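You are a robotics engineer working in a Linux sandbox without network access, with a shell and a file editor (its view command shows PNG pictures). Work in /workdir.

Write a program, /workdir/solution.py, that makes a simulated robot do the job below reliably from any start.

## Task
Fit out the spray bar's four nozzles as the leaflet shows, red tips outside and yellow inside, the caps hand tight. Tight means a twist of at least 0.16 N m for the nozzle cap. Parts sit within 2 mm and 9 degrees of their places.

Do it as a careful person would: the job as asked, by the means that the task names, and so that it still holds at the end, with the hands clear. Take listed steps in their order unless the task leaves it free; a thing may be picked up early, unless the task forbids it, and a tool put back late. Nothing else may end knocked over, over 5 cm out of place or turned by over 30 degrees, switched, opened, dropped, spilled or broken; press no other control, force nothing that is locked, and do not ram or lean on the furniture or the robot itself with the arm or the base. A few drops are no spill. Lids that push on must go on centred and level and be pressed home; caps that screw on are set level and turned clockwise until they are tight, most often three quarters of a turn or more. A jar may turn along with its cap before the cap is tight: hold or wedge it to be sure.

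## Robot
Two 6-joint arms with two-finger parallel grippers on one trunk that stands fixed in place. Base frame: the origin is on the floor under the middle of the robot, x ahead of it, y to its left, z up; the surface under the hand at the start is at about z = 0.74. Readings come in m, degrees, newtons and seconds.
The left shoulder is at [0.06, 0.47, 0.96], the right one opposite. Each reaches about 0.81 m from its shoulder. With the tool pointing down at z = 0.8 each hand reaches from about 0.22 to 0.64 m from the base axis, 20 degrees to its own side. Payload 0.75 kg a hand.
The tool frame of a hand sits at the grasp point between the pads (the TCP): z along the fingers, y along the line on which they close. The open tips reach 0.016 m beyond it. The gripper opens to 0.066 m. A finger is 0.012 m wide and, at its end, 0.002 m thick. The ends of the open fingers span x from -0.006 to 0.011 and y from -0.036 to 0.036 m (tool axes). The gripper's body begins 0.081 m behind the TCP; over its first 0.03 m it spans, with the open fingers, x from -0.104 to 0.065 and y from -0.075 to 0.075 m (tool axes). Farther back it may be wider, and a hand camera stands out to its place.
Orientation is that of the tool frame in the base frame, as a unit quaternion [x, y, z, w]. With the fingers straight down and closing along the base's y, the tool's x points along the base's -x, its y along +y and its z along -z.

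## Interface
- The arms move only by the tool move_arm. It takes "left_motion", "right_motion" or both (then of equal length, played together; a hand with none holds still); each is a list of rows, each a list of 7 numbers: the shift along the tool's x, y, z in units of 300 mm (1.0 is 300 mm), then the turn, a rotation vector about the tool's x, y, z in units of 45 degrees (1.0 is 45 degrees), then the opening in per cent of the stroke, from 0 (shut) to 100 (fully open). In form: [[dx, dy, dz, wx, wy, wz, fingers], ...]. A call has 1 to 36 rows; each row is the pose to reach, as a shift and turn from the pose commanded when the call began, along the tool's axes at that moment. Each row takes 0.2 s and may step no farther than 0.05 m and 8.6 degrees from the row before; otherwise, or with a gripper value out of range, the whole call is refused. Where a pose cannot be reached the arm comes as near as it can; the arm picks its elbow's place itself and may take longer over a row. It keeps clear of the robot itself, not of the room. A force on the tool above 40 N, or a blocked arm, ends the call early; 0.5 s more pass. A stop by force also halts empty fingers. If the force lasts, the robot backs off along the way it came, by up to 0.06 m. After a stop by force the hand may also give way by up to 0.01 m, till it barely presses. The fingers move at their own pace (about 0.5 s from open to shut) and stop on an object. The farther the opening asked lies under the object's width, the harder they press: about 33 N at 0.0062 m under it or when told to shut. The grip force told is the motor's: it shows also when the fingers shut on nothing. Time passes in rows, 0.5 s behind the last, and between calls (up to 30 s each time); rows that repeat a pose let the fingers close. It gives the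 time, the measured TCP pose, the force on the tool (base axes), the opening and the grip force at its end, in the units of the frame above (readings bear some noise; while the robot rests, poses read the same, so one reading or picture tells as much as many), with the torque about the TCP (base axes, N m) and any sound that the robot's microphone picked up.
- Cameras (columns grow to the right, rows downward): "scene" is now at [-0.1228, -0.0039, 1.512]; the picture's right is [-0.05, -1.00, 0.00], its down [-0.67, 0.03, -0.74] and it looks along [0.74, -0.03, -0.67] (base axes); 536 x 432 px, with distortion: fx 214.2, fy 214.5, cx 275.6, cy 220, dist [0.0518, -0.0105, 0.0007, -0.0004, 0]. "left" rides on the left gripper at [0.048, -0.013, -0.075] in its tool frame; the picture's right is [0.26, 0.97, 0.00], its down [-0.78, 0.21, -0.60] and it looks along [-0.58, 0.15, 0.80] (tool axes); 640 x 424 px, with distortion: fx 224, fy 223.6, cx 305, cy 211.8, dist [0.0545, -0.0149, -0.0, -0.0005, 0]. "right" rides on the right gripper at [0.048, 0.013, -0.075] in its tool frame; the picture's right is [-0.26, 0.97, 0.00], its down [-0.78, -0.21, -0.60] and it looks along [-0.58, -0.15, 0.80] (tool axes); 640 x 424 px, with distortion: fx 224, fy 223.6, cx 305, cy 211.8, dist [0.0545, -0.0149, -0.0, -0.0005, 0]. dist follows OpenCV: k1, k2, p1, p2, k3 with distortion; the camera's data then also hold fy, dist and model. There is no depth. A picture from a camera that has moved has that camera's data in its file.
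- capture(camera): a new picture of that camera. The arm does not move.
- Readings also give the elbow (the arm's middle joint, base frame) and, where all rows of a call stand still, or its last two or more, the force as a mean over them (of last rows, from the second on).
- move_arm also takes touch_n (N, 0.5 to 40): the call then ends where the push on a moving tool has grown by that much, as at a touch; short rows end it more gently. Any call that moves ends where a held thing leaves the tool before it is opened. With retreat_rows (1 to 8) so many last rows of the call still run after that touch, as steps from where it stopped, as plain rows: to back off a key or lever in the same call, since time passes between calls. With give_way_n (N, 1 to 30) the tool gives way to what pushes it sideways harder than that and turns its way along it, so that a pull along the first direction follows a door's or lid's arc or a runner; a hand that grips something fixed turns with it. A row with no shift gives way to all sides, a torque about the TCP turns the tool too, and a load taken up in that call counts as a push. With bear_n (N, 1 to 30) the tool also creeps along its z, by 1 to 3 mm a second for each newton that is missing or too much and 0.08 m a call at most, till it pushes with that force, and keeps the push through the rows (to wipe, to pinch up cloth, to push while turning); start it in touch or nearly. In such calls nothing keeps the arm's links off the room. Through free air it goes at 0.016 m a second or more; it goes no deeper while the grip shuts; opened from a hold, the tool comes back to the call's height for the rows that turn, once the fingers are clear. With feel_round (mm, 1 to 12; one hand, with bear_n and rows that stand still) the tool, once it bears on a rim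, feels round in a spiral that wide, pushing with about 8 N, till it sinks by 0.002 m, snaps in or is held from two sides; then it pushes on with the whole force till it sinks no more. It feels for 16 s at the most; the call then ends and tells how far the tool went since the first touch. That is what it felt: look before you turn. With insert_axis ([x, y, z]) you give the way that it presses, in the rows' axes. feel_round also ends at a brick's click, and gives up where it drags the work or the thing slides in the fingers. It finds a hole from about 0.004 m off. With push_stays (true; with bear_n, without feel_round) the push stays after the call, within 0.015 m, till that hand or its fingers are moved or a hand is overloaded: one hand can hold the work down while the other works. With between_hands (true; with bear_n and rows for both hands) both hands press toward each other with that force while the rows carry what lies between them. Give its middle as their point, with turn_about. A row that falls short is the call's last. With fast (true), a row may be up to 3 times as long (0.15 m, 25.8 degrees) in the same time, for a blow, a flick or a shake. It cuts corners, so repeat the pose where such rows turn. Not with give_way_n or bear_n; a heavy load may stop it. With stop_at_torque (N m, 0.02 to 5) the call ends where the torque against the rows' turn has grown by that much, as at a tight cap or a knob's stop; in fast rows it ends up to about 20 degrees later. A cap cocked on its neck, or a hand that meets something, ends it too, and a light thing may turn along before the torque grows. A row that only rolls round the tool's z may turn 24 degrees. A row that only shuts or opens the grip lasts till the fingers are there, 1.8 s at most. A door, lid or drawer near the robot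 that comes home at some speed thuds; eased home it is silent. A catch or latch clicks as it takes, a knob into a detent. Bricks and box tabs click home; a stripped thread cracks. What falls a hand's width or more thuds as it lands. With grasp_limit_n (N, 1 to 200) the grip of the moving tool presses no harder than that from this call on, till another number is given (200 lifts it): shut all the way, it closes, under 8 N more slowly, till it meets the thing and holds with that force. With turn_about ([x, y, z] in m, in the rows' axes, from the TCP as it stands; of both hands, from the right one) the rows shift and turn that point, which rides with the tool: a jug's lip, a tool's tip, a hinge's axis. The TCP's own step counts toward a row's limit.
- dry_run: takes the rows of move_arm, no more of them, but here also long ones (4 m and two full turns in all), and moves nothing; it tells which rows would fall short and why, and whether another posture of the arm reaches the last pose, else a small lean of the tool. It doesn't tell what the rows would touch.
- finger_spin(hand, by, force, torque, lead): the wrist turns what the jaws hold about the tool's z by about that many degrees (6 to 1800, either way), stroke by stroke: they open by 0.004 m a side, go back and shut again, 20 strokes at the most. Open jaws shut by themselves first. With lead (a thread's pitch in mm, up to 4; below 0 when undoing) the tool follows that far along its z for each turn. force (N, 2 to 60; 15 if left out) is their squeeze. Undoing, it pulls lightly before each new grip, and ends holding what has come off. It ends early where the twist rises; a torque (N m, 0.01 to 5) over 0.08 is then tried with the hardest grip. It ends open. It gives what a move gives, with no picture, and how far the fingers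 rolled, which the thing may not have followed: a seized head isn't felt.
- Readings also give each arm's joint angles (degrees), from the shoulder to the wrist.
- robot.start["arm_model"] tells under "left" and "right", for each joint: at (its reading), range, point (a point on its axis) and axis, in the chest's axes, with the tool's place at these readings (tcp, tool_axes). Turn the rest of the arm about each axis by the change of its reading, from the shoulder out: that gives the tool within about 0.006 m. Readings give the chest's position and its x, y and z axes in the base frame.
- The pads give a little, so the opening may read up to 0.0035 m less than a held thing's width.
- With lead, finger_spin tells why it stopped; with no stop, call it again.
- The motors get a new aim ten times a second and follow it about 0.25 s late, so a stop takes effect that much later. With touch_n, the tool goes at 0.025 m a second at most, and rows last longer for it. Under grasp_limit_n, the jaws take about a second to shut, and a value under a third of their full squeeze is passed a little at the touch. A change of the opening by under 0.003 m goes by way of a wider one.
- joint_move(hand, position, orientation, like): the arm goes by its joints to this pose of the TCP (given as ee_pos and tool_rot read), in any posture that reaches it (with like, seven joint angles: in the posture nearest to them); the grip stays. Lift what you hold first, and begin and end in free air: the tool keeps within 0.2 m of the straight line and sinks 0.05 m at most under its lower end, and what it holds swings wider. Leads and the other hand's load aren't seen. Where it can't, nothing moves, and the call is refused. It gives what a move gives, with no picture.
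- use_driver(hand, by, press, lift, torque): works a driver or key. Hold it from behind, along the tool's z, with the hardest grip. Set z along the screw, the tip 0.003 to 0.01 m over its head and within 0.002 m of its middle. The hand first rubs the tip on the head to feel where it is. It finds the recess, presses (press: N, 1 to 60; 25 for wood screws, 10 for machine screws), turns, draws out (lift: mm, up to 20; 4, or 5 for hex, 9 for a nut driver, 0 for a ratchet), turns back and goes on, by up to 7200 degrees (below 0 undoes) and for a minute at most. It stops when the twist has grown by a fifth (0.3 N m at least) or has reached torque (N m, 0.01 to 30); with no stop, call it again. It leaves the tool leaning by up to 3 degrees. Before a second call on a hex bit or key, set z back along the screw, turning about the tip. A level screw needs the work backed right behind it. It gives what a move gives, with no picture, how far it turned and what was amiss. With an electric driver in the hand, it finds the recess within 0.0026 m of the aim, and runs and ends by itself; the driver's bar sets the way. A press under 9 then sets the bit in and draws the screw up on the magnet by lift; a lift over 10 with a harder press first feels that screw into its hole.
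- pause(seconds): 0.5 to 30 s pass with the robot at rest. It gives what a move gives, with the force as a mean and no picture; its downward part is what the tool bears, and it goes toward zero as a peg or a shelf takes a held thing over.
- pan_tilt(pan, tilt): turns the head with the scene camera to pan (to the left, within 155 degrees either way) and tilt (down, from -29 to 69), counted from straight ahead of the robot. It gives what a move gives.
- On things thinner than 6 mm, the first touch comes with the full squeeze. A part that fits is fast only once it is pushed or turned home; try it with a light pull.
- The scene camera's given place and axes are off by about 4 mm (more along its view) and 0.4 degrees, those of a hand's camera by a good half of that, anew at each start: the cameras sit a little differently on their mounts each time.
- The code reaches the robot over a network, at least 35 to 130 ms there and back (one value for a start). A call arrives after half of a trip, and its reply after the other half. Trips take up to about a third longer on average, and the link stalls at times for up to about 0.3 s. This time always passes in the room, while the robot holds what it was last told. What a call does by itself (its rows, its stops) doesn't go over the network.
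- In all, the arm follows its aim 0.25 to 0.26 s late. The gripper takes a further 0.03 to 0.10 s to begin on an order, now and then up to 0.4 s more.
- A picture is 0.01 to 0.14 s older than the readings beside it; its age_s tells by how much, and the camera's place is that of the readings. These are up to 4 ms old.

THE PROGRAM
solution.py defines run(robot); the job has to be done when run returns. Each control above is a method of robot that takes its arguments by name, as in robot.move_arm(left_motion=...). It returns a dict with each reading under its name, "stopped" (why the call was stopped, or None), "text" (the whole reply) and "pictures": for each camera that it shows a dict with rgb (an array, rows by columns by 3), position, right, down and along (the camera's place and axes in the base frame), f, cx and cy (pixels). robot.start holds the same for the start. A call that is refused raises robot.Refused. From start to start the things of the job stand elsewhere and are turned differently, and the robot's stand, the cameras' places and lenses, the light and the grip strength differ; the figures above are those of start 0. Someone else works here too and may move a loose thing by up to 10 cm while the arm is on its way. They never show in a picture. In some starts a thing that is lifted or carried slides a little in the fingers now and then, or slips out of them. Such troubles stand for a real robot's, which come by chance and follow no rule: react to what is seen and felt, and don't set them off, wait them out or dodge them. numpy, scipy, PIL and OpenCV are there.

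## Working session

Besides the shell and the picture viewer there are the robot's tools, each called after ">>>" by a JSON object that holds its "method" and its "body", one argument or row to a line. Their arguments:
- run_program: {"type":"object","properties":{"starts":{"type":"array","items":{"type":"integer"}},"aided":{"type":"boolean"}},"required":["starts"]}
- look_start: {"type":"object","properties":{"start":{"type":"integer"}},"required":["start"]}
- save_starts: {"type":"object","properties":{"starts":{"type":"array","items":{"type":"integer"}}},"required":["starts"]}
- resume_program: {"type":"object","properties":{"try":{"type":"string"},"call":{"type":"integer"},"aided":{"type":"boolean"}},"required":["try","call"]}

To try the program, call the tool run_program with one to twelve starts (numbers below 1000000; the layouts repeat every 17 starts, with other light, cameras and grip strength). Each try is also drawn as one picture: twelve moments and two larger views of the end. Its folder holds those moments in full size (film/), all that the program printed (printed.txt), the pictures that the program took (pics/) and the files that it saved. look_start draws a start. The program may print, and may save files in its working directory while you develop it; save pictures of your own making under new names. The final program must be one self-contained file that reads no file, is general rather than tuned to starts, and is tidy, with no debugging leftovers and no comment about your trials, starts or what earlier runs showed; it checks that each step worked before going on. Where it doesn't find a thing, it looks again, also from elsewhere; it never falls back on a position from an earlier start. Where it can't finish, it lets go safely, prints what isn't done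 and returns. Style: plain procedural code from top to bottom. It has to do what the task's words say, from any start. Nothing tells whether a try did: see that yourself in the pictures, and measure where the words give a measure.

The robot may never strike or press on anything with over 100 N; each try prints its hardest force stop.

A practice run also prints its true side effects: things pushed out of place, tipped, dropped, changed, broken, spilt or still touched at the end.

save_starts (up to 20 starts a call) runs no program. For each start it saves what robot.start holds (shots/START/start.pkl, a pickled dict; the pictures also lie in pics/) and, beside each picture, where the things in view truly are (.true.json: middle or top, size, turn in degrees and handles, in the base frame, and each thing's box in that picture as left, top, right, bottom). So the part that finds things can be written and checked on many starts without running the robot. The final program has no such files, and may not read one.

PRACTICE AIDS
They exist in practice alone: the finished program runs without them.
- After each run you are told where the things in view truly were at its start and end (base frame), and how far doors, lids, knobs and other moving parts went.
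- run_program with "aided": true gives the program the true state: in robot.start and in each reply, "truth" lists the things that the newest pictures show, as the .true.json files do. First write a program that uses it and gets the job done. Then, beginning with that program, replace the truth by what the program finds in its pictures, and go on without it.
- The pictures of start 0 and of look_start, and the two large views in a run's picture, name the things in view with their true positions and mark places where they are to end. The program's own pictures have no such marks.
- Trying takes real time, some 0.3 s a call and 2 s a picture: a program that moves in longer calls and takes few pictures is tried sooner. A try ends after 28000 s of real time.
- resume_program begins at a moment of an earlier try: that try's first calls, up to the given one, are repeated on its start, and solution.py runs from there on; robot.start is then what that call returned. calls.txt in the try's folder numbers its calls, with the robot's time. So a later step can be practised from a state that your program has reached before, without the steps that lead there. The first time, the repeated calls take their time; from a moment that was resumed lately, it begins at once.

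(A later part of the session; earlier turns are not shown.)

View /workdir/runs/002_start1/pics/000_scene.png

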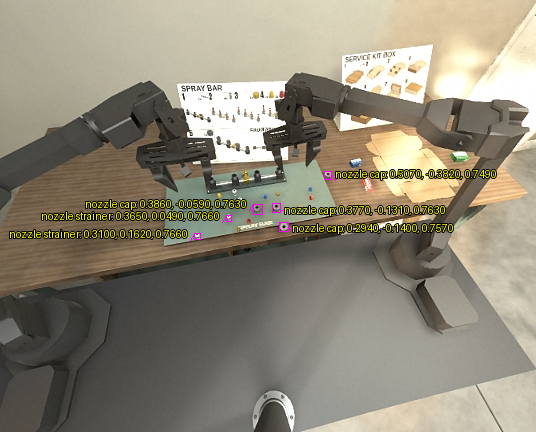

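View /workdir/runs/002_start1/pics/000_left.png

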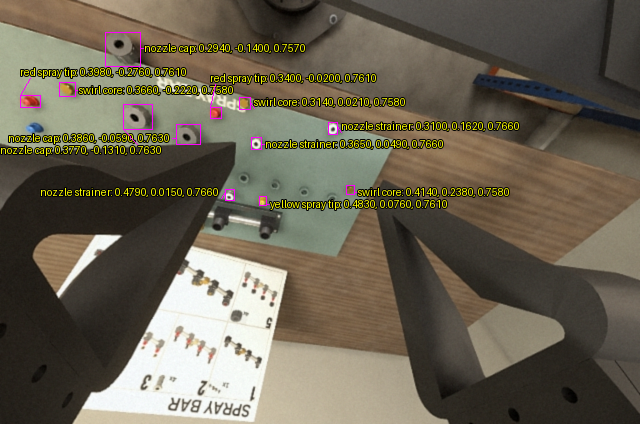

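View /workdir/runs/002_start1/pics/000_right.png

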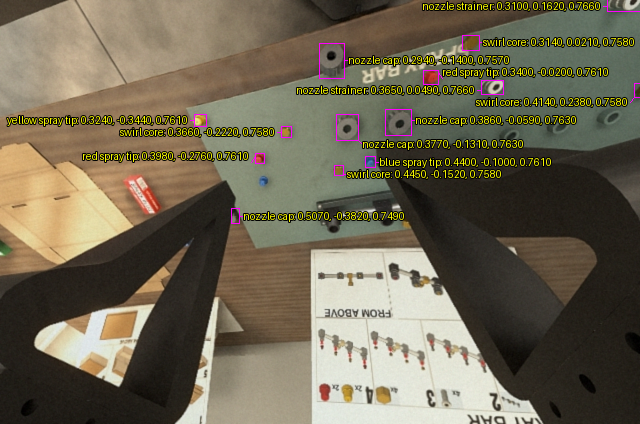

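```bash
cd /workdir && cat > list.py <<'E'
import json,sys
for s in range(17):
    th={}
    for c in ['scene','left','right']:
        for t in json.load(open(f'shots/{s}/pics/000_{c}.true.json'))['things']:
            th[(t['name'],tuple(t['centre']))]=t
    print('START',s,len(th))
    for k in sorted(th):
        t=th[k]
        print('   ',t['name'],t['centre'],t['size'] if s==0 else '',t['yaw'],'tilt',t['tilt'],t['foot_top_z'],{a:b for a,b in t.items() if a not in('name','centre','size','yaw','tilt','foot_top_z','box')} or '')
E
python3 list.py
```

```text
START 0 16
    blue spray tip [0.44, -0.134, 0.761] [0.015, 0.015, 0.015] -90.0 tilt 0 [0.754, 0.769] 
    nozzle cap [0.356, -0.239, 0.749] [0.031, 0.031, 0.018] 157.0 tilt 0 [0.74, 0.758] 
    nozzle cap [0.374, 0.235, 0.763] [0.031, 0.031, 0.018] 128.0 tilt 0 [0.754, 0.772] 
    nozzle cap [0.494, -0.171, 0.763] [0.031, 0.031, 0.018] 151.0 tilt 0 [0.754, 0.772] 
    nozzle cap [0.494, -0.106, 0.763] [0.031, 0.031, 0.018] 25.0 tilt 0 [0.754, 0.772] 
    nozzle strainer [0.285, 0.319, 0.752] [0.015, 0.015, 0.024] 78.0 tilt 0 [0.74, 0.764] 
    nozzle strainer [0.329, 0.267, 0.766] [0.015, 0.015, 0.024] -161.0 tilt 0 [0.754, 0.778] 
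    nozzle strainer [0.416, 0.444, 0.752] [0.015, 0.015, 0.024] -18.0 tilt 0 [0.74, 0.764] 
    nozzle strainer [0.42, 0.11, 0.766] [0.015, 0.015, 0.024] 74.0 tilt 0 [0.754, 0.778] 
    red spray tip [0.397, -0.113, 0.761] [0.015, 0.015, 0.015] -97.0 tilt 0 [0.754, 0.769] 
    red spray tip [0.49, 0.13, 0.761] [0.015, 0.015, 0.015] 161.0 tilt 0 [0.754, 0.769] 
    swirl core [0.458, 0.193, 0.758] [0.015, 0.015, 0.008] 150.0 tilt 0 [0.754, 0.762] 
    swirl core [0.49, 0.435, 0.747] [0.015, 0.015, 0.008] -2.0 tilt 90 [0.737, 0.758] 
    swirl core [0.494, 0.381, 0.758] [0.015, 0.015, 0.008] 179.0 tilt 0 [0.754, 0.762] 
    yellow spray tip [0.297, -0.193, 0.748] [0.015, 0.015, 0.015] 110.0 tilt 0 [0.74, 0.755] 
    yellow spray tip [0.325, -0.128, 0.761] [0.015, 0.015, 0.015] -101.0 tilt 0 [0.754, 0.769] 
START 1 16
    blue spray tip [0.44, -0.1, 0.761]  -90.0 tilt 0 [0.754, 0.769] 
    nozzle cap [0.294, -0.14, 0.757]  40.0 tilt 37 [0.736, 0.777] 
    nozzle cap [0.377, -0.131, 0.763]  100.0 tilt 0 [0.754, 0.772] 
    nozzle cap [0.386, -0.059, 0.763]  132.0 tilt 0 [0.754, 0.772] 
    nozzle cap [0.507, -0.382, 0.749]  143.0 tilt 0 [0.74, 0.758] 
    nozzle strainer [0.31, 0.162, 0.766]  49.0 tilt 0 [0.754, 0.778] 
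    nozzle strainer [0.365, 0.049, 0.766]  -90.0 tilt 0 [0.754, 0.778] 
    nozzle strainer [0.479, 0.015, 0.766]  -99.0 tilt 0 [0.754, 0.778] 
    red spray tip [0.34, -0.02, 0.761]  -149.0 tilt 0 [0.754, 0.769] 
    red spray tip [0.398, -0.276, 0.761]  -86.0 tilt 0 [0.754, 0.769] 
    swirl core [0.314, 0.021, 0.758]  7.0 tilt 0 [0.754, 0.762] 
    swirl core [0.366, -0.222, 0.758]  -47.0 tilt 0 [0.754, 0.762] 
    swirl core [0.414, 0.238, 0.758]  -151.0 tilt 0 [0.754, 0.762] 
    swirl core [0.445, -0.152, 0.758]  135.0 tilt 0 [0.754, 0.762] 
    yellow spray tip [0.324, -0.344, 0.761]  -37.0 tilt 0 [0.754, 0.769] 
    yellow spray tip [0.483, 0.076, 0.761]  2.0 tilt 0 [0.754, 0.769] 
START 2 16
    blue spray tip [0.49, -0.05, 0.761]  -90.0 tilt 0 [0.754, 0.769] 
    nozzle cap [0.49, -0.358, 0.749]  54.0 tilt 0 [0.74, 0.758] 
    nozzle cap [0.534, -0.108, 0.763]  104.0 tilt 0 [0.754, 0.772] 
    nozzle cap [0.545, -0.244, 0.763]  168.0 tilt 0 [0.754, 0.772] 
    nozzle cap [0.546, -0.333, 0.749]  -96.0 tilt 0 [0.74, 0.758] 
    nozzle strainer [0.334, 0.21, 0.752]  -7.0 tilt 0 [0.74, 0.764] 
    nozzle strainer [0.386, 0.069, 0.766]  -115.0 tilt 0 [0.754, 0.778] 
    nozzle strainer [0.395, 0.338, 0.752]  166.0 tilt 0 [0.74, 0.764] 
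    nozzle strainer [0.472, 0.286, 0.766]  47.0 tilt 0 [0.754, 0.778] 
    red spray tip [0.333, -0.308, 0.747]  45.0 tilt 180 [0.74, 0.755] 
    red spray tip [0.486, 0.185, 0.761]  -174.0 tilt 0 [0.754, 0.769] 
    swirl core [0.371, 0.176, 0.758]  -99.0 tilt 0 [0.754, 0.762] 
    swirl core [0.445, 0.143, 0.758]  -147.0 tilt 0 [0.754, 0.762] 
    swirl core [0.525, 0.249, 0.758]  103.0 tilt 0 [0.754, 0.762] 
    yellow spray tip [0.395, 0.021, 0.761]  104.0 tilt 0 [0.754, 0.769] 
    yellow spray tip [0.485, -0.135, 0.761]  20.0 tilt 0 [0.754, 0.769] 
START 3 16
    nozzle cap [0.405, -0.36, 0.749]  -107.0 tilt 180 [0.74, 0.758] 
    nozzle cap [0.465, -0.326, 0.749]  -9.0 tilt 0 [0.74, 0.758] 
    nozzle cap [0.51, -0.117, 0.763]  22.0 tilt 0 [0.754, 0.772] 
    nozzle cap [0.549, -0.359, 0.749]  138.0 tilt 0 [0.74, 0.758] 
    nozzle strainer [0.389, -0.021, 0.766]  21.0 tilt 0 [0.754, 0.778] 
    nozzle strainer [0.439, 0.298, 0.766]  146.0 tilt 0 [0.754, 0.778] 
    nozzle strainer [0.453, 0.103, 0.766]  -117.0 tilt 0 [0.754, 0.778] 
    nozzle strainer [0.54, 0.0, 0.766]  73.0 tilt 0 [0.754, 0.778] 
    red spray tip [0.346, -0.223, 0.748]  107.0 tilt 0 [0.74, 0.755] 
    spray bar board [0.505, 0.01, 0.752]  -90.0 tilt 0 [0.74, 0.765] 
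    swirl core [0.423, 0.233, 0.758]  -99.0 tilt 0 [0.754, 0.762] 
    swirl core [0.436, 0.047, 0.758]  -103.0 tilt 0 [0.754, 0.762] 
    swirl core [0.529, 0.281, 0.758]  97.0 tilt 0 [0.754, 0.762] 
    swirl core [0.542, 0.082, 0.758]  36.0 tilt 0 [0.754, 0.762] 
    yellow spray tip [0.475, 0.026, 0.761]  -167.0 tilt 0 [0.754, 0.769] 
    yellow spray tip [0.528, -0.171, 0.761]  46.0 tilt 0 [0.754, 0.769] 
START 4 16
    nozzle cap [0.343, 0.004, 0.763]  -3.0 tilt 0 [0.754, 0.772] 
    nozzle cap [0.35, -0.279, 0.756]  157.0 tilt 90 [0.735, 0.776] 
    nozzle cap [0.392, -0.175, 0.763]  -56.0 tilt 0 [0.754, 0.772] 
    nozzle cap [0.417, 0.118, 0.763]  -95.0 tilt 0 [0.754, 0.772] 
    nozzle strainer [0.272, 0.227, 0.746]  84.0 tilt 83 [0.736, 0.757] 
    nozzle strainer [0.306, -0.089, 0.766]  -142.0 tilt 0 [0.754, 0.778] 
    nozzle strainer [0.481, -0.067, 0.766]  -111.0 tilt 0 [0.754, 0.778] 
    nozzle strainer [0.481, 0.364, 0.766]  -127.0 tilt 0 [0.754, 0.778] 
    red spray tip [0.483, -0.291, 0.748]  24.0 tilt 0 [0.74, 0.755] 
    spray bar board [0.455, 0.06, 0.752]  -90.0 tilt 0 [0.74, 0.765] 
    swirl core [0.322, 0.322, 0.758]  -109.0 tilt 0 [0.754, 0.762] 
    swirl core [0.345, 0.064, 0.758]  93.0 tilt 0 [0.754, 0.762] 
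    swirl core [0.346, 0.406, 0.744]  -118.0 tilt 0 [0.74, 0.748] 
    swirl core [0.442, 0.349, 0.758]  -67.0 tilt 0 [0.754, 0.762] 
    yellow spray tip [0.323, 0.109, 0.761]  -95.0 tilt 0 [0.754, 0.769] 
    yellow spray tip [0.421, -0.031, 0.761]  -51.0 tilt 0 [0.754, 0.769] 
START 5 16
    blue spray tip [0.49, -0.05, 0.761]  -90.0 tilt 0 [0.754, 0.769] 
    nozzle cap [0.332, -0.253, 0.755]  -83.0 tilt 90 [0.733, 0.777] 
    nozzle cap [0.398, 0.082, 0.763]  120.0 tilt 0 [0.754, 0.772] 
    nozzle cap [0.468, -0.344, 0.749]  36.0 tilt 0 [0.74, 0.758] 
    nozzle cap [0.51, 0.179, 0.763]  157.0 tilt 0 [0.754, 0.772] 
    nozzle strainer [0.335, 0.121, 0.752]  -95.0 tilt 0 [0.74, 0.764] 
    nozzle strainer [0.521, 0.318, 0.766]  -140.0 tilt 0 [0.754, 0.778] 
    nozzle strainer [0.538, 0.021, 0.766]  -24.0 tilt 0 [0.754, 0.778] 
    nozzle strainer [0.579, 0.273, 0.766]  -114.0 tilt 0 [0.754, 0.778] 
    red spray tip [0.41, 0.02, 0.761]  7.0 tilt 0 [0.754, 0.769] 
    red spray tip [0.464, 0.031, 0.761]  -101.0 tilt 0 [0.754, 0.769] 
    swirl core [0.347, 0.089, 0.747]  30.0 tilt 40 [0.737, 0.757] 
    swirl core [0.371, 0.178, 0.758]  -43.0 tilt 0 [0.754, 0.762] 
    swirl core [0.478, -0.181, 0.758]  17.0 tilt 0 [0.754, 0.762] 
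    swirl core [0.544, -0.199, 0.758]  69.0 tilt 0 [0.754, 0.762] 
    yellow spray tip [0.415, -0.308, 0.761]  70.0 tilt 0 [0.754, 0.769] 
START 6 16
    nozzle cap [0.288, -0.012, 0.755]  -86.0 tilt 90 [0.733, 0.777] 
    nozzle cap [0.35, -0.265, 0.763]  -38.0 tilt 0 [0.754, 0.772] 
    nozzle cap [0.379, -0.141, 0.763]  -109.0 tilt 0 [0.754, 0.772] 
    nozzle cap [0.42, -0.022, 0.763]  42.0 tilt 0 [0.754, 0.772] 
    nozzle strainer [0.327, -0.116, 0.766]  -88.0 tilt 0 [0.754, 0.778] 
    nozzle strainer [0.357, 0.259, 0.766]  73.0 tilt 0 [0.754, 0.778] 
    nozzle strainer [0.404, 0.22, 0.766]  111.0 tilt 0 [0.754, 0.778] 
    nozzle strainer [0.46, 0.25, 0.766]  118.0 tilt 0 [0.754, 0.778] 
    red spray tip [0.29, -0.16, 0.748]  18.0 tilt 0 [0.74, 0.755] 
    red spray tip [0.451, -0.428, 0.748]  94.0 tilt 0 [0.74, 0.755] 
    swirl core [0.297, -0.244, 0.747]  167.0 tilt 37 [0.738, 0.756] 
    swirl core [0.307, 0.186, 0.758]  178.0 tilt 0 [0.754, 0.762] 
    swirl core [0.345, 0.048, 0.758]  -97.0 tilt 0 [0.754, 0.762] 
    swirl core [0.408, 0.061, 0.758]  100.0 tilt 0 [0.754, 0.762] 
    yellow spray tip [0.408, -0.206, 0.761]  -112.0 tilt 0 [0.754, 0.769] 
    yellow spray tip [0.487, -0.23, 0.761]  85.0 tilt 0 [0.754, 0.769] 
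START 7 16
    blue spray tip [0.49, -0.05, 0.761]  -90.0 tilt 0 [0.754, 0.769] 
    nozzle cap [0.418, -0.286, 0.763]  91.0 tilt 0 [0.754, 0.772] 
    nozzle cap [0.435, -0.059, 0.763]  -154.0 tilt 0 [0.754, 0.772] 
    nozzle cap [0.515, -0.334, 0.749]  -174.0 tilt 0 [0.74, 0.758] 
    nozzle cap [0.579, -0.209, 0.763]  -114.0 tilt 0 [0.754, 0.772] 
    nozzle strainer [0.371, 0.149, 0.766]  126.0 tilt 0 [0.754, 0.778] 
    nozzle strainer [0.398, 0.309, 0.766]  160.0 tilt 0 [0.754, 0.778] 
    nozzle strainer [0.48, 0.346, 0.752]  98.0 tilt 0 [0.74, 0.764] 
    nozzle strainer [0.532, 0.193, 0.766]  164.0 tilt 0 [0.754, 0.778] 
    red spray tip [0.37, -0.09, 0.761]  18.0 tilt 0 [0.754, 0.769] 
    red spray tip [0.375, 0.085, 0.761]  48.0 tilt 0 [0.754, 0.769] 
    swirl core [0.338, 0.232, 0.744]  26.0 tilt 0 [0.74, 0.748] 
    swirl core [0.42, 0.011, 0.758]  33.0 tilt 0 [0.754, 0.762] 
    swirl core [0.501, 0.035, 0.758]  12.0 tilt 0 [0.754, 0.762] 
    swirl core [0.544, 0.326, 0.758]  -88.0 tilt 0 [0.754, 0.762] 
    yellow spray tip [0.384, -0.026, 0.761]  -114.0 tilt 0 [0.754, 0.769] 
START 8 16
    nozzle cap [0.281, -0.093, 0.755]  87.0 tilt 90 [0.736, 0.774] 
    nozzle cap [0.335, -0.316, 0.763]  178.0 tilt 0 [0.754, 0.772] 
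    nozzle cap [0.356, -0.398, 0.749]  41.0 tilt 0 [0.74, 0.758] 
    nozzle cap [0.369, -0.033, 0.763]  143.0 tilt 0 [0.754, 0.772] 
    nozzle strainer [0.316, 0.193, 0.766]  -152.0 tilt 0 [0.754, 0.778] 
    nozzle strainer [0.407, 0.243, 0.766]  -29.0 tilt 0 [0.754, 0.778] 
    nozzle strainer [0.461, 0.285, 0.752]  -143.0 tilt 0 [0.74, 0.764] 
    nozzle strainer [0.479, -0.163, 0.766]  103.0 tilt 0 [0.754, 0.778] 
    red spray tip [0.328, -0.237, 0.761]  33.0 tilt 0 [0.754, 0.769] 
    red spray tip [0.531, -0.34, 0.761]  84.0 tilt 0 [0.754, 0.769] 
    swirl core [0.293, 0.014, 0.744]  -111.0 tilt 0 [0.74, 0.748] 
    swirl core [0.429, 0.072, 0.758]  39.0 tilt 0 [0.754, 0.762] 
    swirl core [0.505, 0.216, 0.758]  165.0 tilt 0 [0.754, 0.762] 
    swirl core [0.507, 0.139, 0.758]  -91.0 tilt 0 [0.754, 0.762] 
    yellow spray tip [0.288, -0.21, 0.748]  -19.0 tilt 0 [0.74, 0.755] 
    yellow spray tip [0.393, -0.078, 0.761]  -73.0 tilt 0 [0.754, 0.769] 
START 9 16
    nozzle cap [0.361, -0.061, 0.763]  162.0 tilt 0 [0.754, 0.772] 
    nozzle cap [0.431, -0.281, 0.763]  165.0 tilt 0 [0.754, 0.772] 
    nozzle cap [0.478, -0.361, 0.749]  -2.0 tilt 0 [0.74, 0.758] 
    nozzle cap [0.531, -0.28, 0.763]  -160.0 tilt 0 [0.754, 0.772] 
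    nozzle strainer [0.344, 0.111, 0.752]  -12.0 tilt 0 [0.74, 0.764] 
    nozzle strainer [0.38, 0.09, 0.766]  145.0 tilt 0 [0.754, 0.778] 
    nozzle strainer [0.455, 0.312, 0.766]  142.0 tilt 0 [0.754, 0.778] 
    nozzle strainer [0.56, 0.312, 0.766]  176.0 tilt 0 [0.754, 0.778] 
    red spray tip [0.404, -0.086, 0.761]  50.0 tilt 0 [0.754, 0.769] 
    red spray tip [0.404, 0.043, 0.761]  95.0 tilt 0 [0.754, 0.769] 
    swirl core [0.367, 0.019, 0.758]  -96.0 tilt 0 [0.754, 0.762] 
    swirl core [0.414, -0.038, 0.758]  107.0 tilt 0 [0.754, 0.762] 
    swirl core [0.421, 0.008, 0.758]  -156.0 tilt 0 [0.754, 0.762] 
    swirl core [0.532, 0.176, 0.758]  107.0 tilt 0 [0.754, 0.762] 
    yellow spray tip [0.383, -0.264, 0.761]  5.0 tilt 0 [0.754, 0.769] 
    yellow spray tip [0.384, -0.364, 0.748]  -60.0 tilt 0 [0.74, 0.755] 
START 10 16
    nozzle cap [0.294, 0.095, 0.757]  -25.0 tilt 41 [0.737, 0.777] 
    nozzle cap [0.308, -0.129, 0.763]  -34.0 tilt 0 [0.754, 0.772] 
    nozzle cap [0.318, -0.279, 0.749]  -54.0 tilt 0 [0.74, 0.758] 
    nozzle cap [0.405, -0.096, 0.763]  -70.0 tilt 0 [0.754, 0.772] 
    nozzle strainer [0.277, 0.156, 0.746]  -49.0 tilt 83 [0.736, 0.757] 
    nozzle strainer [0.316, 0.001, 0.766]  -41.0 tilt 0 [0.754, 0.778] 
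    nozzle strainer [0.34, 0.241, 0.766]  -163.0 tilt 0 [0.754, 0.778] 
    nozzle strainer [0.466, 0.399, 0.746]  130.0 tilt 83 [0.736, 0.757] 
    red spray tip [0.37, 0.095, 0.761]  -120.0 tilt 0 [0.754, 0.769] 
    spray bar pipe [0.545, 0.06, 0.781]  -90.0 tilt 0 [0.754, 0.809] 
    swirl core [0.412, 0.187, 0.758]  51.0 tilt 0 [0.754, 0.762] 
    swirl core [0.478, -0.017, 0.758]  126.0 tilt 0 [0.754, 0.762] 
    swirl core [0.489, 0.149, 0.758]  161.0 tilt 0 [0.754, 0.762] 
    swirl core [0.507, 0.254, 0.758]  38.0 tilt 0 [0.754, 0.762] 
    yellow spray tip [0.37, -0.175, 0.761]  -46.0 tilt 0 [0.754, 0.769] 
    yellow spray tip [0.382, 0.015, 0.761]  -47.0 tilt 0 [0.754, 0.769] 
START 11 16
    nozzle cap [0.368, -0.036, 0.763]  47.0 tilt 0 [0.754, 0.772] 
    nozzle cap [0.434, -0.247, 0.763]  134.0 tilt 0 [0.754, 0.772] 
    nozzle cap [0.481, -0.054, 0.763]  151.0 tilt 0 [0.754, 0.772] 
    nozzle cap [0.497, 0.085, 0.763]  10.0 tilt 0 [0.754, 0.772] 
    nozzle strainer [0.364, 0.244, 0.766]  -54.0 tilt 0 [0.754, 0.778] 
    nozzle strainer [0.434, 0.268, 0.766]  143.0 tilt 0 [0.754, 0.778] 
    nozzle strainer [0.47, 0.207, 0.766]  119.0 tilt 0 [0.754, 0.778] 
    nozzle strainer [0.534, 0.289, 0.766]  146.0 tilt 0 [0.754, 0.778] 
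    red spray tip [0.37, 0.147, 0.761]  -38.0 tilt 0 [0.754, 0.769] 
    red spray tip [0.532, -0.204, 0.761]  14.0 tilt 0 [0.754, 0.769] 
    swirl core [0.376, -0.092, 0.758]  -147.0 tilt 0 [0.754, 0.762] 
    swirl core [0.409, 0.064, 0.758]  145.0 tilt 0 [0.754, 0.762] 
    swirl core [0.434, 0.345, 0.758]  -84.0 tilt 0 [0.754, 0.762] 
    swirl core [0.501, 0.345, 0.758]  -122.0 tilt 0 [0.754, 0.762] 
    yellow spray tip [0.347, 0.204, 0.748]  71.0 tilt 0 [0.74, 0.755] 
    yellow spray tip [0.513, -0.251, 0.761]  -95.0 tilt 0 [0.754, 0.769] 
START 12 16
    blue spray tip [0.39, -0.05, 0.761]  -90.0 tilt 0 [0.754, 0.769] 
    nozzle cap [0.271, -0.243, 0.763]  103.0 tilt 0 [0.754, 0.772] 
    nozzle cap [0.292, -0.036, 0.763]  89.0 tilt 0 [0.754, 0.772] 
    nozzle cap [0.322, -0.093, 0.763]  75.0 tilt 0 [0.754, 0.772] 
    nozzle cap [0.328, -0.359, 0.749]  149.0 tilt 0 [0.74, 0.758] 
    nozzle strainer [0.354, 0.311, 0.766]  -93.0 tilt 0 [0.754, 0.778] 
    nozzle strainer [0.425, -0.002, 0.766]  -32.0 tilt 0 [0.754, 0.778] 
    nozzle strainer [0.433, 0.165, 0.766]  62.0 tilt 0 [0.754, 0.778] 
    nozzle strainer [0.48, 0.257, 0.766]  116.0 tilt 0 [0.754, 0.778] 
    red spray tip [0.264, -0.364, 0.748]  -162.0 tilt 0 [0.74, 0.755] 
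    red spray tip [0.428, 0.052, 0.761]  171.0 tilt 0 [0.754, 0.769] 
    swirl core [0.261, -0.166, 0.758]  124.0 tilt 0 [0.754, 0.762] 
    swirl core [0.292, 0.044, 0.758]  -136.0 tilt 0 [0.754, 0.762] 
    swirl core [0.369, 0.15, 0.758]  -96.0 tilt 0 [0.754, 0.762] 
    swirl core [0.379, 0.35, 0.744]  1.0 tilt 0 [0.74, 0.748] 
    yellow spray tip [0.338, -0.226, 0.761]  -174.0 tilt 0 [0.754, 0.769] 
START 13 16
    nozzle cap [0.379, -0.275, 0.763]  6.0 tilt 0 [0.754, 0.772] 
    nozzle cap [0.462, -0.297, 0.763]  116.0 tilt 0 [0.754, 0.772] 
    nozzle cap [0.48, -0.162, 0.763]  100.0 tilt 0 [0.754, 0.772] 
    nozzle cap [0.562, -0.344, 0.749]  -11.0 tilt 0 [0.74, 0.758] 
    nozzle strainer [0.363, 0.048, 0.766]  -105.0 tilt 0 [0.754, 0.778] 
    nozzle strainer [0.364, -0.039, 0.766]  -46.0 tilt 0 [0.754, 0.778] 
    nozzle strainer [0.386, 0.312, 0.766]  90.0 tilt 0 [0.754, 0.778] 
    nozzle strainer [0.543, -0.135, 0.766]  51.0 tilt 0 [0.754, 0.778] 
    red spray tip [0.425, 0.201, 0.761]  8.0 tilt 0 [0.754, 0.769] 
    red spray tip [0.534, -0.288, 0.761]  115.0 tilt 0 [0.754, 0.769] 
    swirl core [0.363, 0.114, 0.758]  -174.0 tilt 0 [0.754, 0.762] 
    swirl core [0.401, -0.118, 0.758]  88.0 tilt 0 [0.754, 0.762] 
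    swirl core [0.478, 0.353, 0.744]  117.0 tilt 0 [0.74, 0.748] 
    swirl core [0.514, 0.301, 0.758]  166.0 tilt 0 [0.754, 0.762] 
    yellow spray tip [0.394, 0.01, 0.761]  -137.0 tilt 0 [0.754, 0.769] 
    yellow spray tip [0.543, 0.146, 0.761]  80.0 tilt 0 [0.754, 0.769] 
START 14 16
    nozzle cap [0.326, -0.303, 0.763]  1.0 tilt 0 [0.754, 0.772] 
    nozzle cap [0.413, -0.014, 0.763]  -60.0 tilt 0 [0.754, 0.772] 
    nozzle cap [0.451, -0.212, 0.763]  -59.0 tilt 0 [0.754, 0.772] 
    nozzle cap [0.512, -0.248, 0.763]  -75.0 tilt 0 [0.754, 0.772] 
    nozzle strainer [0.307, -0.133, 0.766]  159.0 tilt 0 [0.754, 0.778] 
    nozzle strainer [0.398, 0.256, 0.766]  10.0 tilt 0 [0.754, 0.778] 
    nozzle strainer [0.495, 0.149, 0.766]  -131.0 tilt 0 [0.754, 0.778] 
    nozzle strainer [0.531, 0.14, 0.766]  42.0 tilt 0 [0.754, 0.778] 
    red spray tip [0.398, -0.335, 0.761]  -37.0 tilt 0 [0.754, 0.769] 
    red spray tip [0.4, -0.247, 0.761]  144.0 tilt 0 [0.754, 0.769] 
    swirl core [0.283, 0.123, 0.744]  81.0 tilt 0 [0.74, 0.748] 
    swirl core [0.291, 0.021, 0.744]  146.0 tilt 0 [0.74, 0.748] 
    swirl core [0.343, 0.076, 0.758]  167.0 tilt 0 [0.754, 0.762] 
    swirl core [0.482, -0.058, 0.758]  -110.0 tilt 0 [0.754, 0.762] 
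    yellow spray tip [0.316, -0.26, 0.761]  -21.0 tilt 0 [0.754, 0.769] 
    yellow spray tip [0.339, -0.094, 0.761]  43.0 tilt 0 [0.754, 0.769] 
START 15 16
    nozzle cap [0.293, -0.24, 0.756]  -110.0 tilt 36 [0.737, 0.776] 
    nozzle cap [0.359, -0.221, 0.763]  -23.0 tilt 0 [0.754, 0.772] 
    nozzle cap [0.466, -0.039, 0.763]  177.0 tilt 0 [0.754, 0.772] 
    nozzle cap [0.483, -0.41, 0.749]  89.0 tilt 180 [0.74, 0.758] 
    nozzle strainer [0.332, 0.254, 0.766]  92.0 tilt 0 [0.754, 0.778] 
    nozzle strainer [0.409, 0.276, 0.766]  98.0 tilt 0 [0.754, 0.778] 
    nozzle strainer [0.45, 0.238, 0.766]  39.0 tilt 0 [0.754, 0.778] 
    nozzle strainer [0.481, 0.298, 0.752]  120.0 tilt 0 [0.74, 0.764] 
    red spray tip [0.309, -0.113, 0.761]  9.0 tilt 0 [0.754, 0.769] 
    red spray tip [0.423, 0.144, 0.761]  -37.0 tilt 0 [0.754, 0.769] 
    swirl core [0.3, 0.034, 0.747]  -87.0 tilt 90 [0.737, 0.758] 
    swirl core [0.378, 0.067, 0.758]  -45.0 tilt 0 [0.754, 0.762] 
    swirl core [0.402, -0.135, 0.758]  51.0 tilt 0 [0.754, 0.762] 
    swirl core [0.482, -0.086, 0.758]  171.0 tilt 0 [0.754, 0.762] 
    yellow spray tip [0.286, -0.167, 0.748]  60.0 tilt 0 [0.74, 0.755] 
    yellow spray tip [0.325, 0.083, 0.761]  83.0 tilt 0 [0.754, 0.769] 
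START 16 16
    nozzle cap [0.394, 0.041, 0.763]  35.0 tilt 0 [0.754, 0.772] 
    nozzle cap [0.466, 0.131, 0.763]  -127.0 tilt 0 [0.754, 0.772] 
    nozzle cap [0.471, -0.416, 0.749]  124.0 tilt 0 [0.74, 0.758] 
    nozzle cap [0.472, -0.057, 0.763]  -169.0 tilt 0 [0.754, 0.772] 
    nozzle strainer [0.337, -0.045, 0.752]  -52.0 tilt 0 [0.74, 0.764] 
    nozzle strainer [0.403, -0.222, 0.766]  -172.0 tilt 0 [0.754, 0.778] 
    nozzle strainer [0.427, 0.206, 0.766]  -132.0 tilt 0 [0.754, 0.778] 
    nozzle strainer [0.512, -0.009, 0.766]  -2.0 tilt 0 [0.754, 0.778] 
    red spray tip [0.562, -0.371, 0.748]  -171.0 tilt 0 [0.74, 0.755] 
    red spray tip [0.588, -0.249, 0.761]  97.0 tilt 0 [0.754, 0.769] 
    swirl core [0.347, 0.079, 0.747]  -29.0 tilt 37 [0.738, 0.756] 
    swirl core [0.381, 0.263, 0.758]  -18.0 tilt 0 [0.754, 0.762] 
    swirl core [0.443, 0.003, 0.758]  -54.0 tilt 0 [0.754, 0.762] 
    swirl core [0.553, 0.245, 0.758]  14.0 tilt 0 [0.754, 0.762] 
    yellow spray tip [0.441, -0.322, 0.761]  -172.0 tilt 0 [0.754, 0.769] 
    yellow spray tip [0.525, 0.039, 0.761]  141.0 tilt 0 [0.754, 0.769] 
```

```bash
cd /workdir && cat > solution.py <<'E'
import numpy as np, cv2, time, pickle
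from scipy.spatial.transform import Rotation as Rot

def run(robot):
    st = robot.start
    print([m for m in dir(robot) if not m.startswith('_')])
    cmd = {h: [np.array(st[h+'_ee_pos']), Rot.from_quat(st[h+'_tool_rot']).as_matrix()] for h in ('left','right')}
    def go(h, p, R, g=100):
        p0, R0 = cmd[h]
        d = R0.T @ (np.array(p) - p0); w = Rot.from_matrix(R0.T @ R).as_rotvec(degrees=True)
        n = int(max(1, np.ceil(np.linalg.norm(d)/0.04), np.ceil(np.linalg.norm(w)/8)))
        rows = [list(d*k/n/0.3)+list(w*k/n/45)+[g] for k in range(1,n+1)]
        t=time.time()
        r = robot.move_arm(**{h+'_motion': [[float(x) for x in q] for q in rows]})
        cmd[h] = [np.array(p), R]
        print('go', h, p, '->', r[h+'_ee_pos'], r['stopped'], list(r['pictures']), time.time()-t)
        return r
    D = np.diag([-1.,1,-1])
    def ori(yaw=0, pitch=0):
        return Rot.from_euler('z', yaw, degrees=True).as_matrix() @ Rot.from_euler('y', -pitch, degrees=True).as_matrix() @ D
    go('right', [0.33,-0.35,1.0], ori())
    r = go('left', [0.45,0.15,0.98], ori(-15,30))
    print(r['text']); print(r.keys())
    robot.capture(camera='scene')
    robot.capture(camera='left')
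    go('left', [0.56,0.20,0.94], ori(-15,40)); robot.capture(camera='left')
    go('left', [0.56,0.04,0.94], ori(-15,40)); robot.capture(camera='left')
    go('left', [0.56,0.2,0.88], ori(-15,30)); robot.capture(camera='left')
    go('left', [0.56,0.04,0.88], ori(-15,30)); robot.capture(camera='left')
    go('left', [0.52,0.10,0.86], ori(-15,0)); robot.capture(camera='left')
    go('left', [0.42,0.11,0.82], ori(-15,0)); robot.capture(camera='left')
    go('left', [0.458,0.193,0.81], ori(-15,0)); robot.capture(camera='left')
    go('left', [0.374,0.235,0.82], ori(-15,0)); r=robot.capture(camera='left')
    print(r['text'], r.get('truth'))
E
```

```text
(no output)
```

>>> {"method": "run_program", "body": {
  "starts": [0],
  "aided": true
}}

```text
start 0: the program ran to its end; ended at 15 s after 20 calls; force stops 0; side effects: none; picture: runs/003_start0/film.png
truly, at the start (base frame, m): nozzle strainer middle [0.416, 0.444, 0.752], turned -18.0 degrees; swirl core middle [0.458, 0.193, 0.758], turned 150.0 degrees; red spray tip middle [0.397, -0.113, 0.761], turned -97.0 degrees; nozzle strainer middle [0.42, 0.11, 0.766], turned 74.0 degrees; swirl core middle [0.49, 0.435, 0.747], turned -2.0 degrees; yellow spray tip middle [0.297, -0.193, 0.748], turned 110.0 degrees; nozzle strainer middle [0.329, 0.267, 0.766], turned -161.0 degrees; swirl core middle [0.494, 0.381, 0.758], turned 179.0 degrees; yellow spray tip middle [0.325, -0.128, 0.761], turned -101.0 degrees; nozzle strainer middle [0.285, 0.319, 0.752], turned 78.0 degrees; red spray tip middle [0.49, 0.13, 0.761], turned 161.0 degrees; nozzle cap middle [0.494, -0.171, 0.763], turned 151.0 degrees; nozzle cap middle [0.374, 0.235, 0.763], turned 128.0 degrees; nozzle cap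 middle [0.494, -0.106, 0.763], turned 25.0 degrees; nozzle cap middle [0.356, -0.239, 0.749], turned 157.0 degrees; blue spray tip middle [0.44, -0.134, 0.761], turned -90.0 degrees
truly, at the end (base frame, m): nozzle strainer middle [0.416, 0.444, 0.752], turned -18.0 degrees; swirl core middle [0.458, 0.193, 0.758], turned 150.0 degrees; red spray tip middle [0.397, -0.113, 0.761], turned -97.0 degrees; yellow spray tip middle [0.297, -0.193, 0.748], turned 110.0 degrees; nozzle strainer middle [0.329, 0.267, 0.766], turned -161.0 degrees; swirl core middle [0.494, 0.381, 0.758], turned 179.0 degrees; yellow spray tip middle [0.325, -0.128, 0.761], turned -101.0 degrees; nozzle strainer middle [0.285, 0.319, 0.752], turned 78.0 degrees; red spray tip middle [0.49, 0.13, 0.761], turned 161.0 degrees; nozzle cap middle [0.494, -0.171, 0.763], turned 151.0 degrees; nozzle cap middle [0.374, 0.235, 0.763], turned 128.0 degrees; nozzle cap middle [0.494, -0.106, 0.763], turned 25.0 degrees; nozzle cap middle [0.356, -0.239, 0.749], turned 157.0 degrees; spray bar board middle [0.455, 0.11, 0.752], turned -90.0 degrees; spray bar pipe middle [0.545, 0.11, 0.781], turned -90.0 degrees; blue spray tip middle [0.44, 0.05, 0.761], turned -90.0 degrees

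go left [0.458, 0.193, 0.81] -> [0.4592, 0.1956, 0.8001] None [] 0.8427536487579346
go left [0.374, 0.235, 0.82] -> [0.3766, 0.2365, 0.814] None [] 0.534271240234375
taken [{'name': 'nozzle strainer', 'centre': [0.416, 0.444, 0.752], 'size': [0.015, 0.015, 0.024], 'yaw': -18.0, 'tilt': 0, 'foot_top_z': [0.74, 0.764]}, {'name': 'swirl core', 'centre': [0.458, 0.193, 0.758], 'size': [0.015, 0.015, 0.008], 'yaw': 150.0, 'tilt': 0, 'foot_top_z': [0.754, 0.762]}, {'name': 'red spray tip', 'centre': [0.397, -0.113, 0.761], 'size': [0.015, 0.015, 0.015], 'yaw': -97.0, 'tilt': 0, 'foot_top_z': [0.754, 0.769]}, {'name': 'nozzle strainer', 'centre': [0.42, 0.11, 0.766], 'size': [0.015, 0.015, 0.024], 'yaw': 74.0, 'tilt': 0, 'foot_top_z': [0.754, 0.778]}, {'name': 'yellow spray tip', 'centre': [0.297, -0.193, 0.748], 'size': [0.015, 0.015, 0.015], 'yaw': 110.0, 'tilt': 0, 'foot_top_z': [0.74, 0.755]}, {'name': 'nozzle strainer', 'centre': [0.329, 0.267, 0.766], 'size': [0.015, 0.015, 0.024], 'yaw': -161.0, 'tilt': 0, 'foot_top_z': [0.754, 0.778]}, {'name': 'swirl core', 'centre': [0.494, 0.381, 0.758], 'size': [0.015, 0.015, 0.008], 'yaw': 179.0, 'tilt': 0, 'foot_top_z': [0.754, 0.762]}, {'name': 'yellow spray tip', 'centre': [0.325, -0.128, 0.761], 'size': [0.015, 0.015, 0.015], 'yaw': -101.0, 'tilt': 0, 'foot_top_z': [0.754, 0.769]}, {'name': 'nozzle strainer', 'centre': [0.285, 0.319, 0.752], 'size': [0.015, 0.015, 0.024], 'yaw': 78.0, 'tilt': 0, 'foot_top_z': [0.74, 0.764]}, {'name': 'red spray tip', 'centre': [0.49, 0.13, 0.761], 'size': [0.015, 0.015, 0.015], 'yaw': 161.0, 'tilt': 0, 'foot_top_z': [0.754, 0.769]}, {'name': 'nozzle cap', 'centre': [0.494, -0.171, 0.763], 'size': [0.031, 0.031, 0.018], 'yaw': 151.0, 'tilt': 0, 'foot_top_z': [0.754, 0.772]}, {'name': 'nozzle cap',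 'centre': [0.374, 0.235, 0.763], 'size': [0.031, 0.031, 0.018], 'yaw': 128.0, 'tilt': 0, 'foot_top_z': [0.754, 0.772]}, {'name': 'nozzle cap', 'centre': [0.494, -0.106, 0.763], 'size': [0.031, 0.031, 0.018], 'yaw': 25.0, 'tilt': 0, 'foot_top_z': [0.754, 0.772]}, {'name': 'nozzle cap', 'centre': [0.356, -0.239, 0.749], 'size': [0.031, 0.031, 0.018], 'yaw': 157.0, 'tilt': 0, 'foot_top_z': [0.74, 0.758]}, {'name': 'spray bar board', 'centre': [0.455, 0.11, 0.752], 'size': [0.64, 0.3, 0.025], 'yaw': -90.0, 'tilt': 0, 'foot_top_z': [0.74, 0.765]}, {'name': 'spray bar pipe', 'centre': [0.545, 0.11, 0.781], 'size': [0.298, 0.058, 0.055], 'yaw': -90.0, 'tilt': 0, 'foot_top_z': [0.754, 0.809]}]
```

```bash
cd /workdir && ls -R runs/003_start0; cat runs/003_start0/printed.txt | cut -c1-600; cat runs/003_start0/calls.txt | cut -c1-300
```

```text
runs/003_start0:
calls.txt
film
film.png
pics
printed.txt
solution.py

runs/003_start0/film:
00_0s.png
01_0s.png
02_4s.png
03_4s.png
04_4s.png
05_10s.png
06_10s.png
07_15s.png
08_15s.png
09_15s.png
10_15s.png
11_15s.png

runs/003_start0/pics:
000_left.json
000_left.png
000_right.json
000_right.png
000_scene.json
000_scene.png
003_scene.json
003_scene.png
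004_left.json
004_left.png
006_left.json
006_left.png
008_left.json
008_left.png
010_left.json
010_left.png
013_left.json
013_left.png
015_left.json
015_left.png
017_left.json
017_left.png
019_left.json
019_left.png
022_left.json
022_left.png
['Refused', 'start']
go right [0.33, -0.35, 1.0] -> [0.3293, -0.3498, 0.9981] None [] 1.0346708297729492
go left [0.45, 0.15, 0.98] -> [0.4463, 0.1517, 0.9786] None [] 0.669072151184082
time: 3.9
left_ee_pos: [0.4463, 0.1517, 0.9786]
left_tool_rot: [0.128, 0.959, -0.03, 0.252]
left_wrist_force: [-2.8, 3.5, -0.5]
left_ft_torque: [0.04, 0.08, 0.04]
left_grip_width: 0.0659
left_grasp_force: 0.1
left_joint angles: [45.2, 13.1, 0.0, 93.5, -19.4, 49.2, 39.6]
left_elbow: [0.149, 0.38, 1.239]
right_ee_pos: [0.3289, -0.3501, 0.9977]
right_tool_rot: [0.001, 1.0, 0.003, -0.006]
right_wrist_force: [3.7, 1.9, 0.6]
right_ft_torque: [-0.07, 0.13, 0.01]
right_grip_width: 0.0659
right_grasp_force: 0.0
right_joint angles: [23.7, -10.5, 0.0, 113.6, 0.5, 77.4, 23.7]
right_elbow: [0.0641, -0.4681, 1.2661]
left joints allow a turn about the tool's z of: [210.0, -130.0]
chest position: [-0.0, 0.0, 0.9599]
chest axes: [[1.0, 0.0, 0.0], [0.0, 1.0, 0.0], [0.0, 0.0, 1.0]]
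head pan, tilt: [-2.7, 42.3]
dict_keys(['stopped', 'text', 'time', 'left_ee_pos', 'left_tool_rot', 'left_wrist_force', 'left_ft_torque', 'left_grip_width', 'left_grasp_force', 'left_joint angles', 'left_elbow', 'right_ee_pos', 'right_tool_rot', 'right_wrist_force', 'right_ft_torque', 'right_grip_width', 'right_grasp_force', 'right_joint angles', 'right_elbow', "left joints allow a turn about the tool's z of", 'chest position', 'chest axes', 'head pan, tilt', 'truth', 'pictures'])
go left [0.56, 0.2, 0.94] -> [0.5582, 0.2029, 0.9393] None [] 0.7993531227111816
go left [0.56, 0.04, 0.94] -> [0.5584, 0.0408, 0.9379] None [] 0.6445002555847168
go left [0.56, 0.2, 0.88] -> [0.5617, 0.2023, 0.869] None [] 0.6777222156524658
go left [0.56, 0.04, 0.88] -> [0.5596, 0.041, 0.8799] None [] 0.8773655891418457
go left [0.52, 0.1, 0.86] -> [0.5225, 0.1013, 0.8604] None [] 0.8490827083587646
go left [0.42, 0.11, 0.82] -> [0.4208, 0.1113, 0.8093] None [] 0.5897448062896729
go left [0.458, 0.193, 0.81] -> [0.4592, 0.1956, 0.8001] None [] 0.8427536487579346
go left [0.374, 0.235, 0.82] -> [0.3766, 0.2365, 0.814] None [] 0.534271240234375
taken [{'name': 'nozzle strainer', 'centre': [0.416, 0.444, 0.752], 'size': [0.015, 0.015, 0.024], 'yaw': -18.0, 'tilt': 0, 'foot_top_z': [0.74, 0.764]}, {'name': 'swirl core', 'centre': [0.458, 0.193, 0.758], 'size': [0.015, 0.015, 0.008], 'yaw': 150.0, 'tilt': 0, 'foot_top_z': [0.754, 0.762]}, {'name': 'red spray tip', 'centre': [0.397, -0.113, 0.761], 'size': [0.015, 0.015, 0.015], 'yaw': -97.0, 'tilt': 0, 'foot_top_z': [0.754, 0.769]}, {'name': 'nozzle strainer', 'centre': [0.42, 0.11, 0.766], 'size': [0.015, 0.015, 0.024], 'yaw': 74.0, 'tilt': 0, 'foot_top_z': [0.754, 0.778]}, {'name': 'y
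1 2.1 s move_arm
2 3.9 s move_arm
3 3.9 s capture
4 4.0 s capture
5 5.3 s move_arm
6 5.4 s capture
7 6.8 s move_arm
8 6.8 s capture
9 8.4 s move_arm
10 8.6 s capture
11 10.1 s move_arm
12 10.2 s capture
13 11.7 s move_arm
14 11.7 s capture
15 12.9 s move_arm
16 12.9 s capture
17 14.1 s move_arm
18 14.1 s capture
19 15.3 s move_arm
20 15.3 s capture
```

View /workdir/runs/003_start0/film.png

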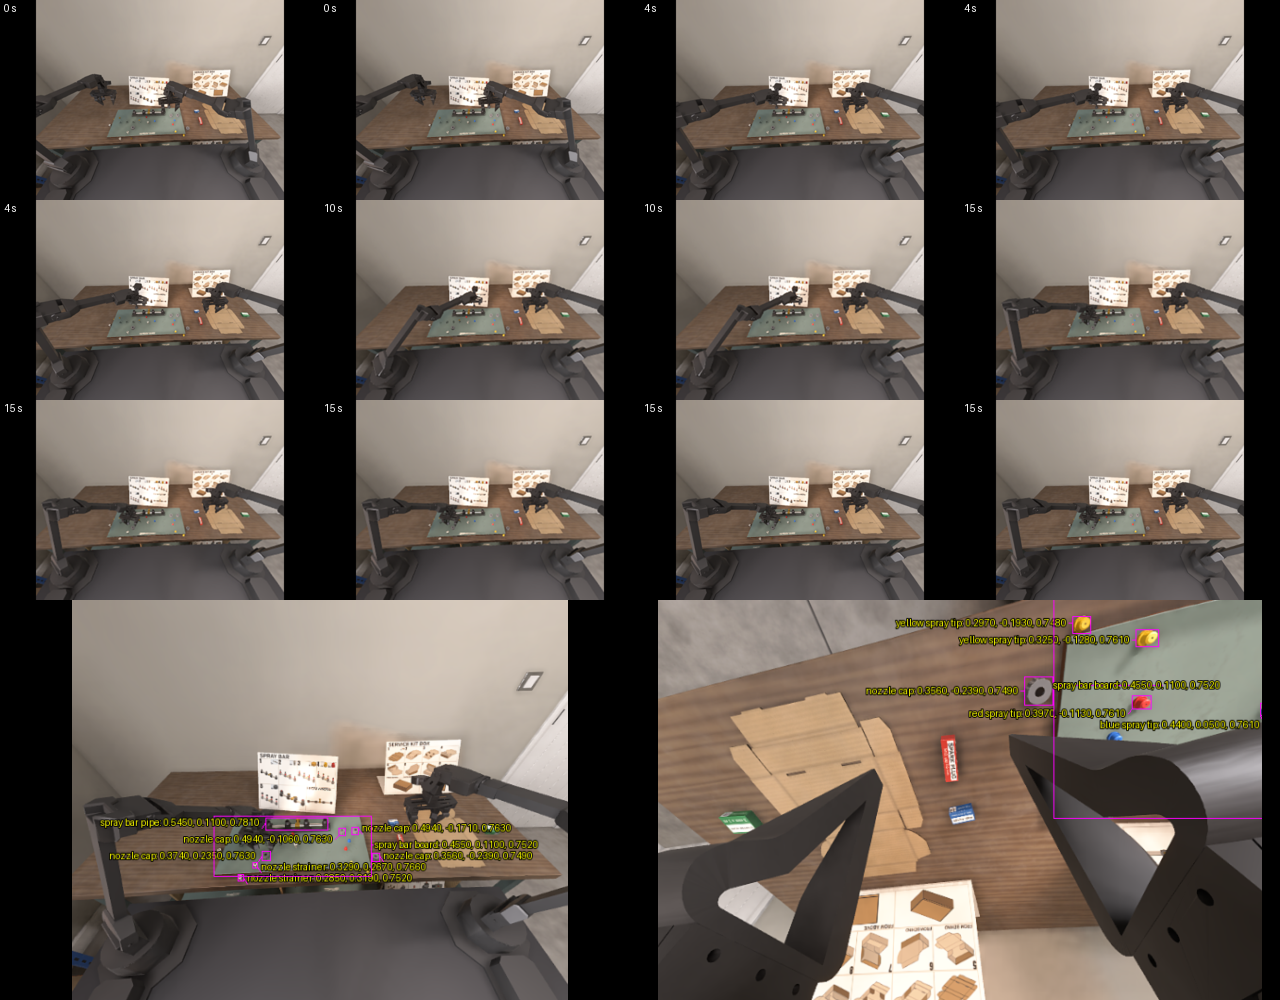

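```bash
cd /workdir && mkdir -p v && cat > mont.py <<'E'
import cv2,sys,numpy as np
# usage: mont.py out scale cols rot files...
out,scale,cols,rot=sys.argv[1],float(sys.argv[2]),int(sys.argv[3]),int(sys.argv[4])
ims=[]
for f in sys.argv[5:]:
    crop=None
    if ':' in f:
        f,c=f.split(':'); crop=[int(x) for x in c.split(',')]
    im=cv2.imread(f)
    if crop: im=im[crop[1]:crop[3],crop[0]:crop[2]]
    if rot: im=cv2.rotate(im,cv2.ROTATE_180)
    im=cv2.resize(im,None,fx=scale,fy=scale,interpolation=cv2.INTER_CUBIC if scale>1 else cv2.INTER_AREA)
    cv2.putText(im,f.split('/')[-1][:-4],(3,12),0,0.4,(0,255,0),1)
    ims.append(im)
h=max(i.shape[0] for i in ims); w=max(i.shape[1] for i in ims)
rows=(len(ims)+cols-1)//cols
M=np.zeros((rows*h,cols*w,3),np.uint8)
for k,i in enumerate(ims): M[k//cols*h:k//cols*h+i.shape[0],k%cols*w:k%cols*w+i.shape[1]]=i
cv2.imwrite(out,M)
E
P=runs/003_start0/pics; python3 mont.py v/a.png 1 2 1 $P/004_left.png $P/006_left.png $P/008_left.png $P/010_left.png $P/013_left.png $P/015_left.png;  python3 mont.py v/b.png 1 2 0 $P/015_left.png $P/017_left.png $P/019_left.png $P/022_left.png
```

```text
(no output)
```

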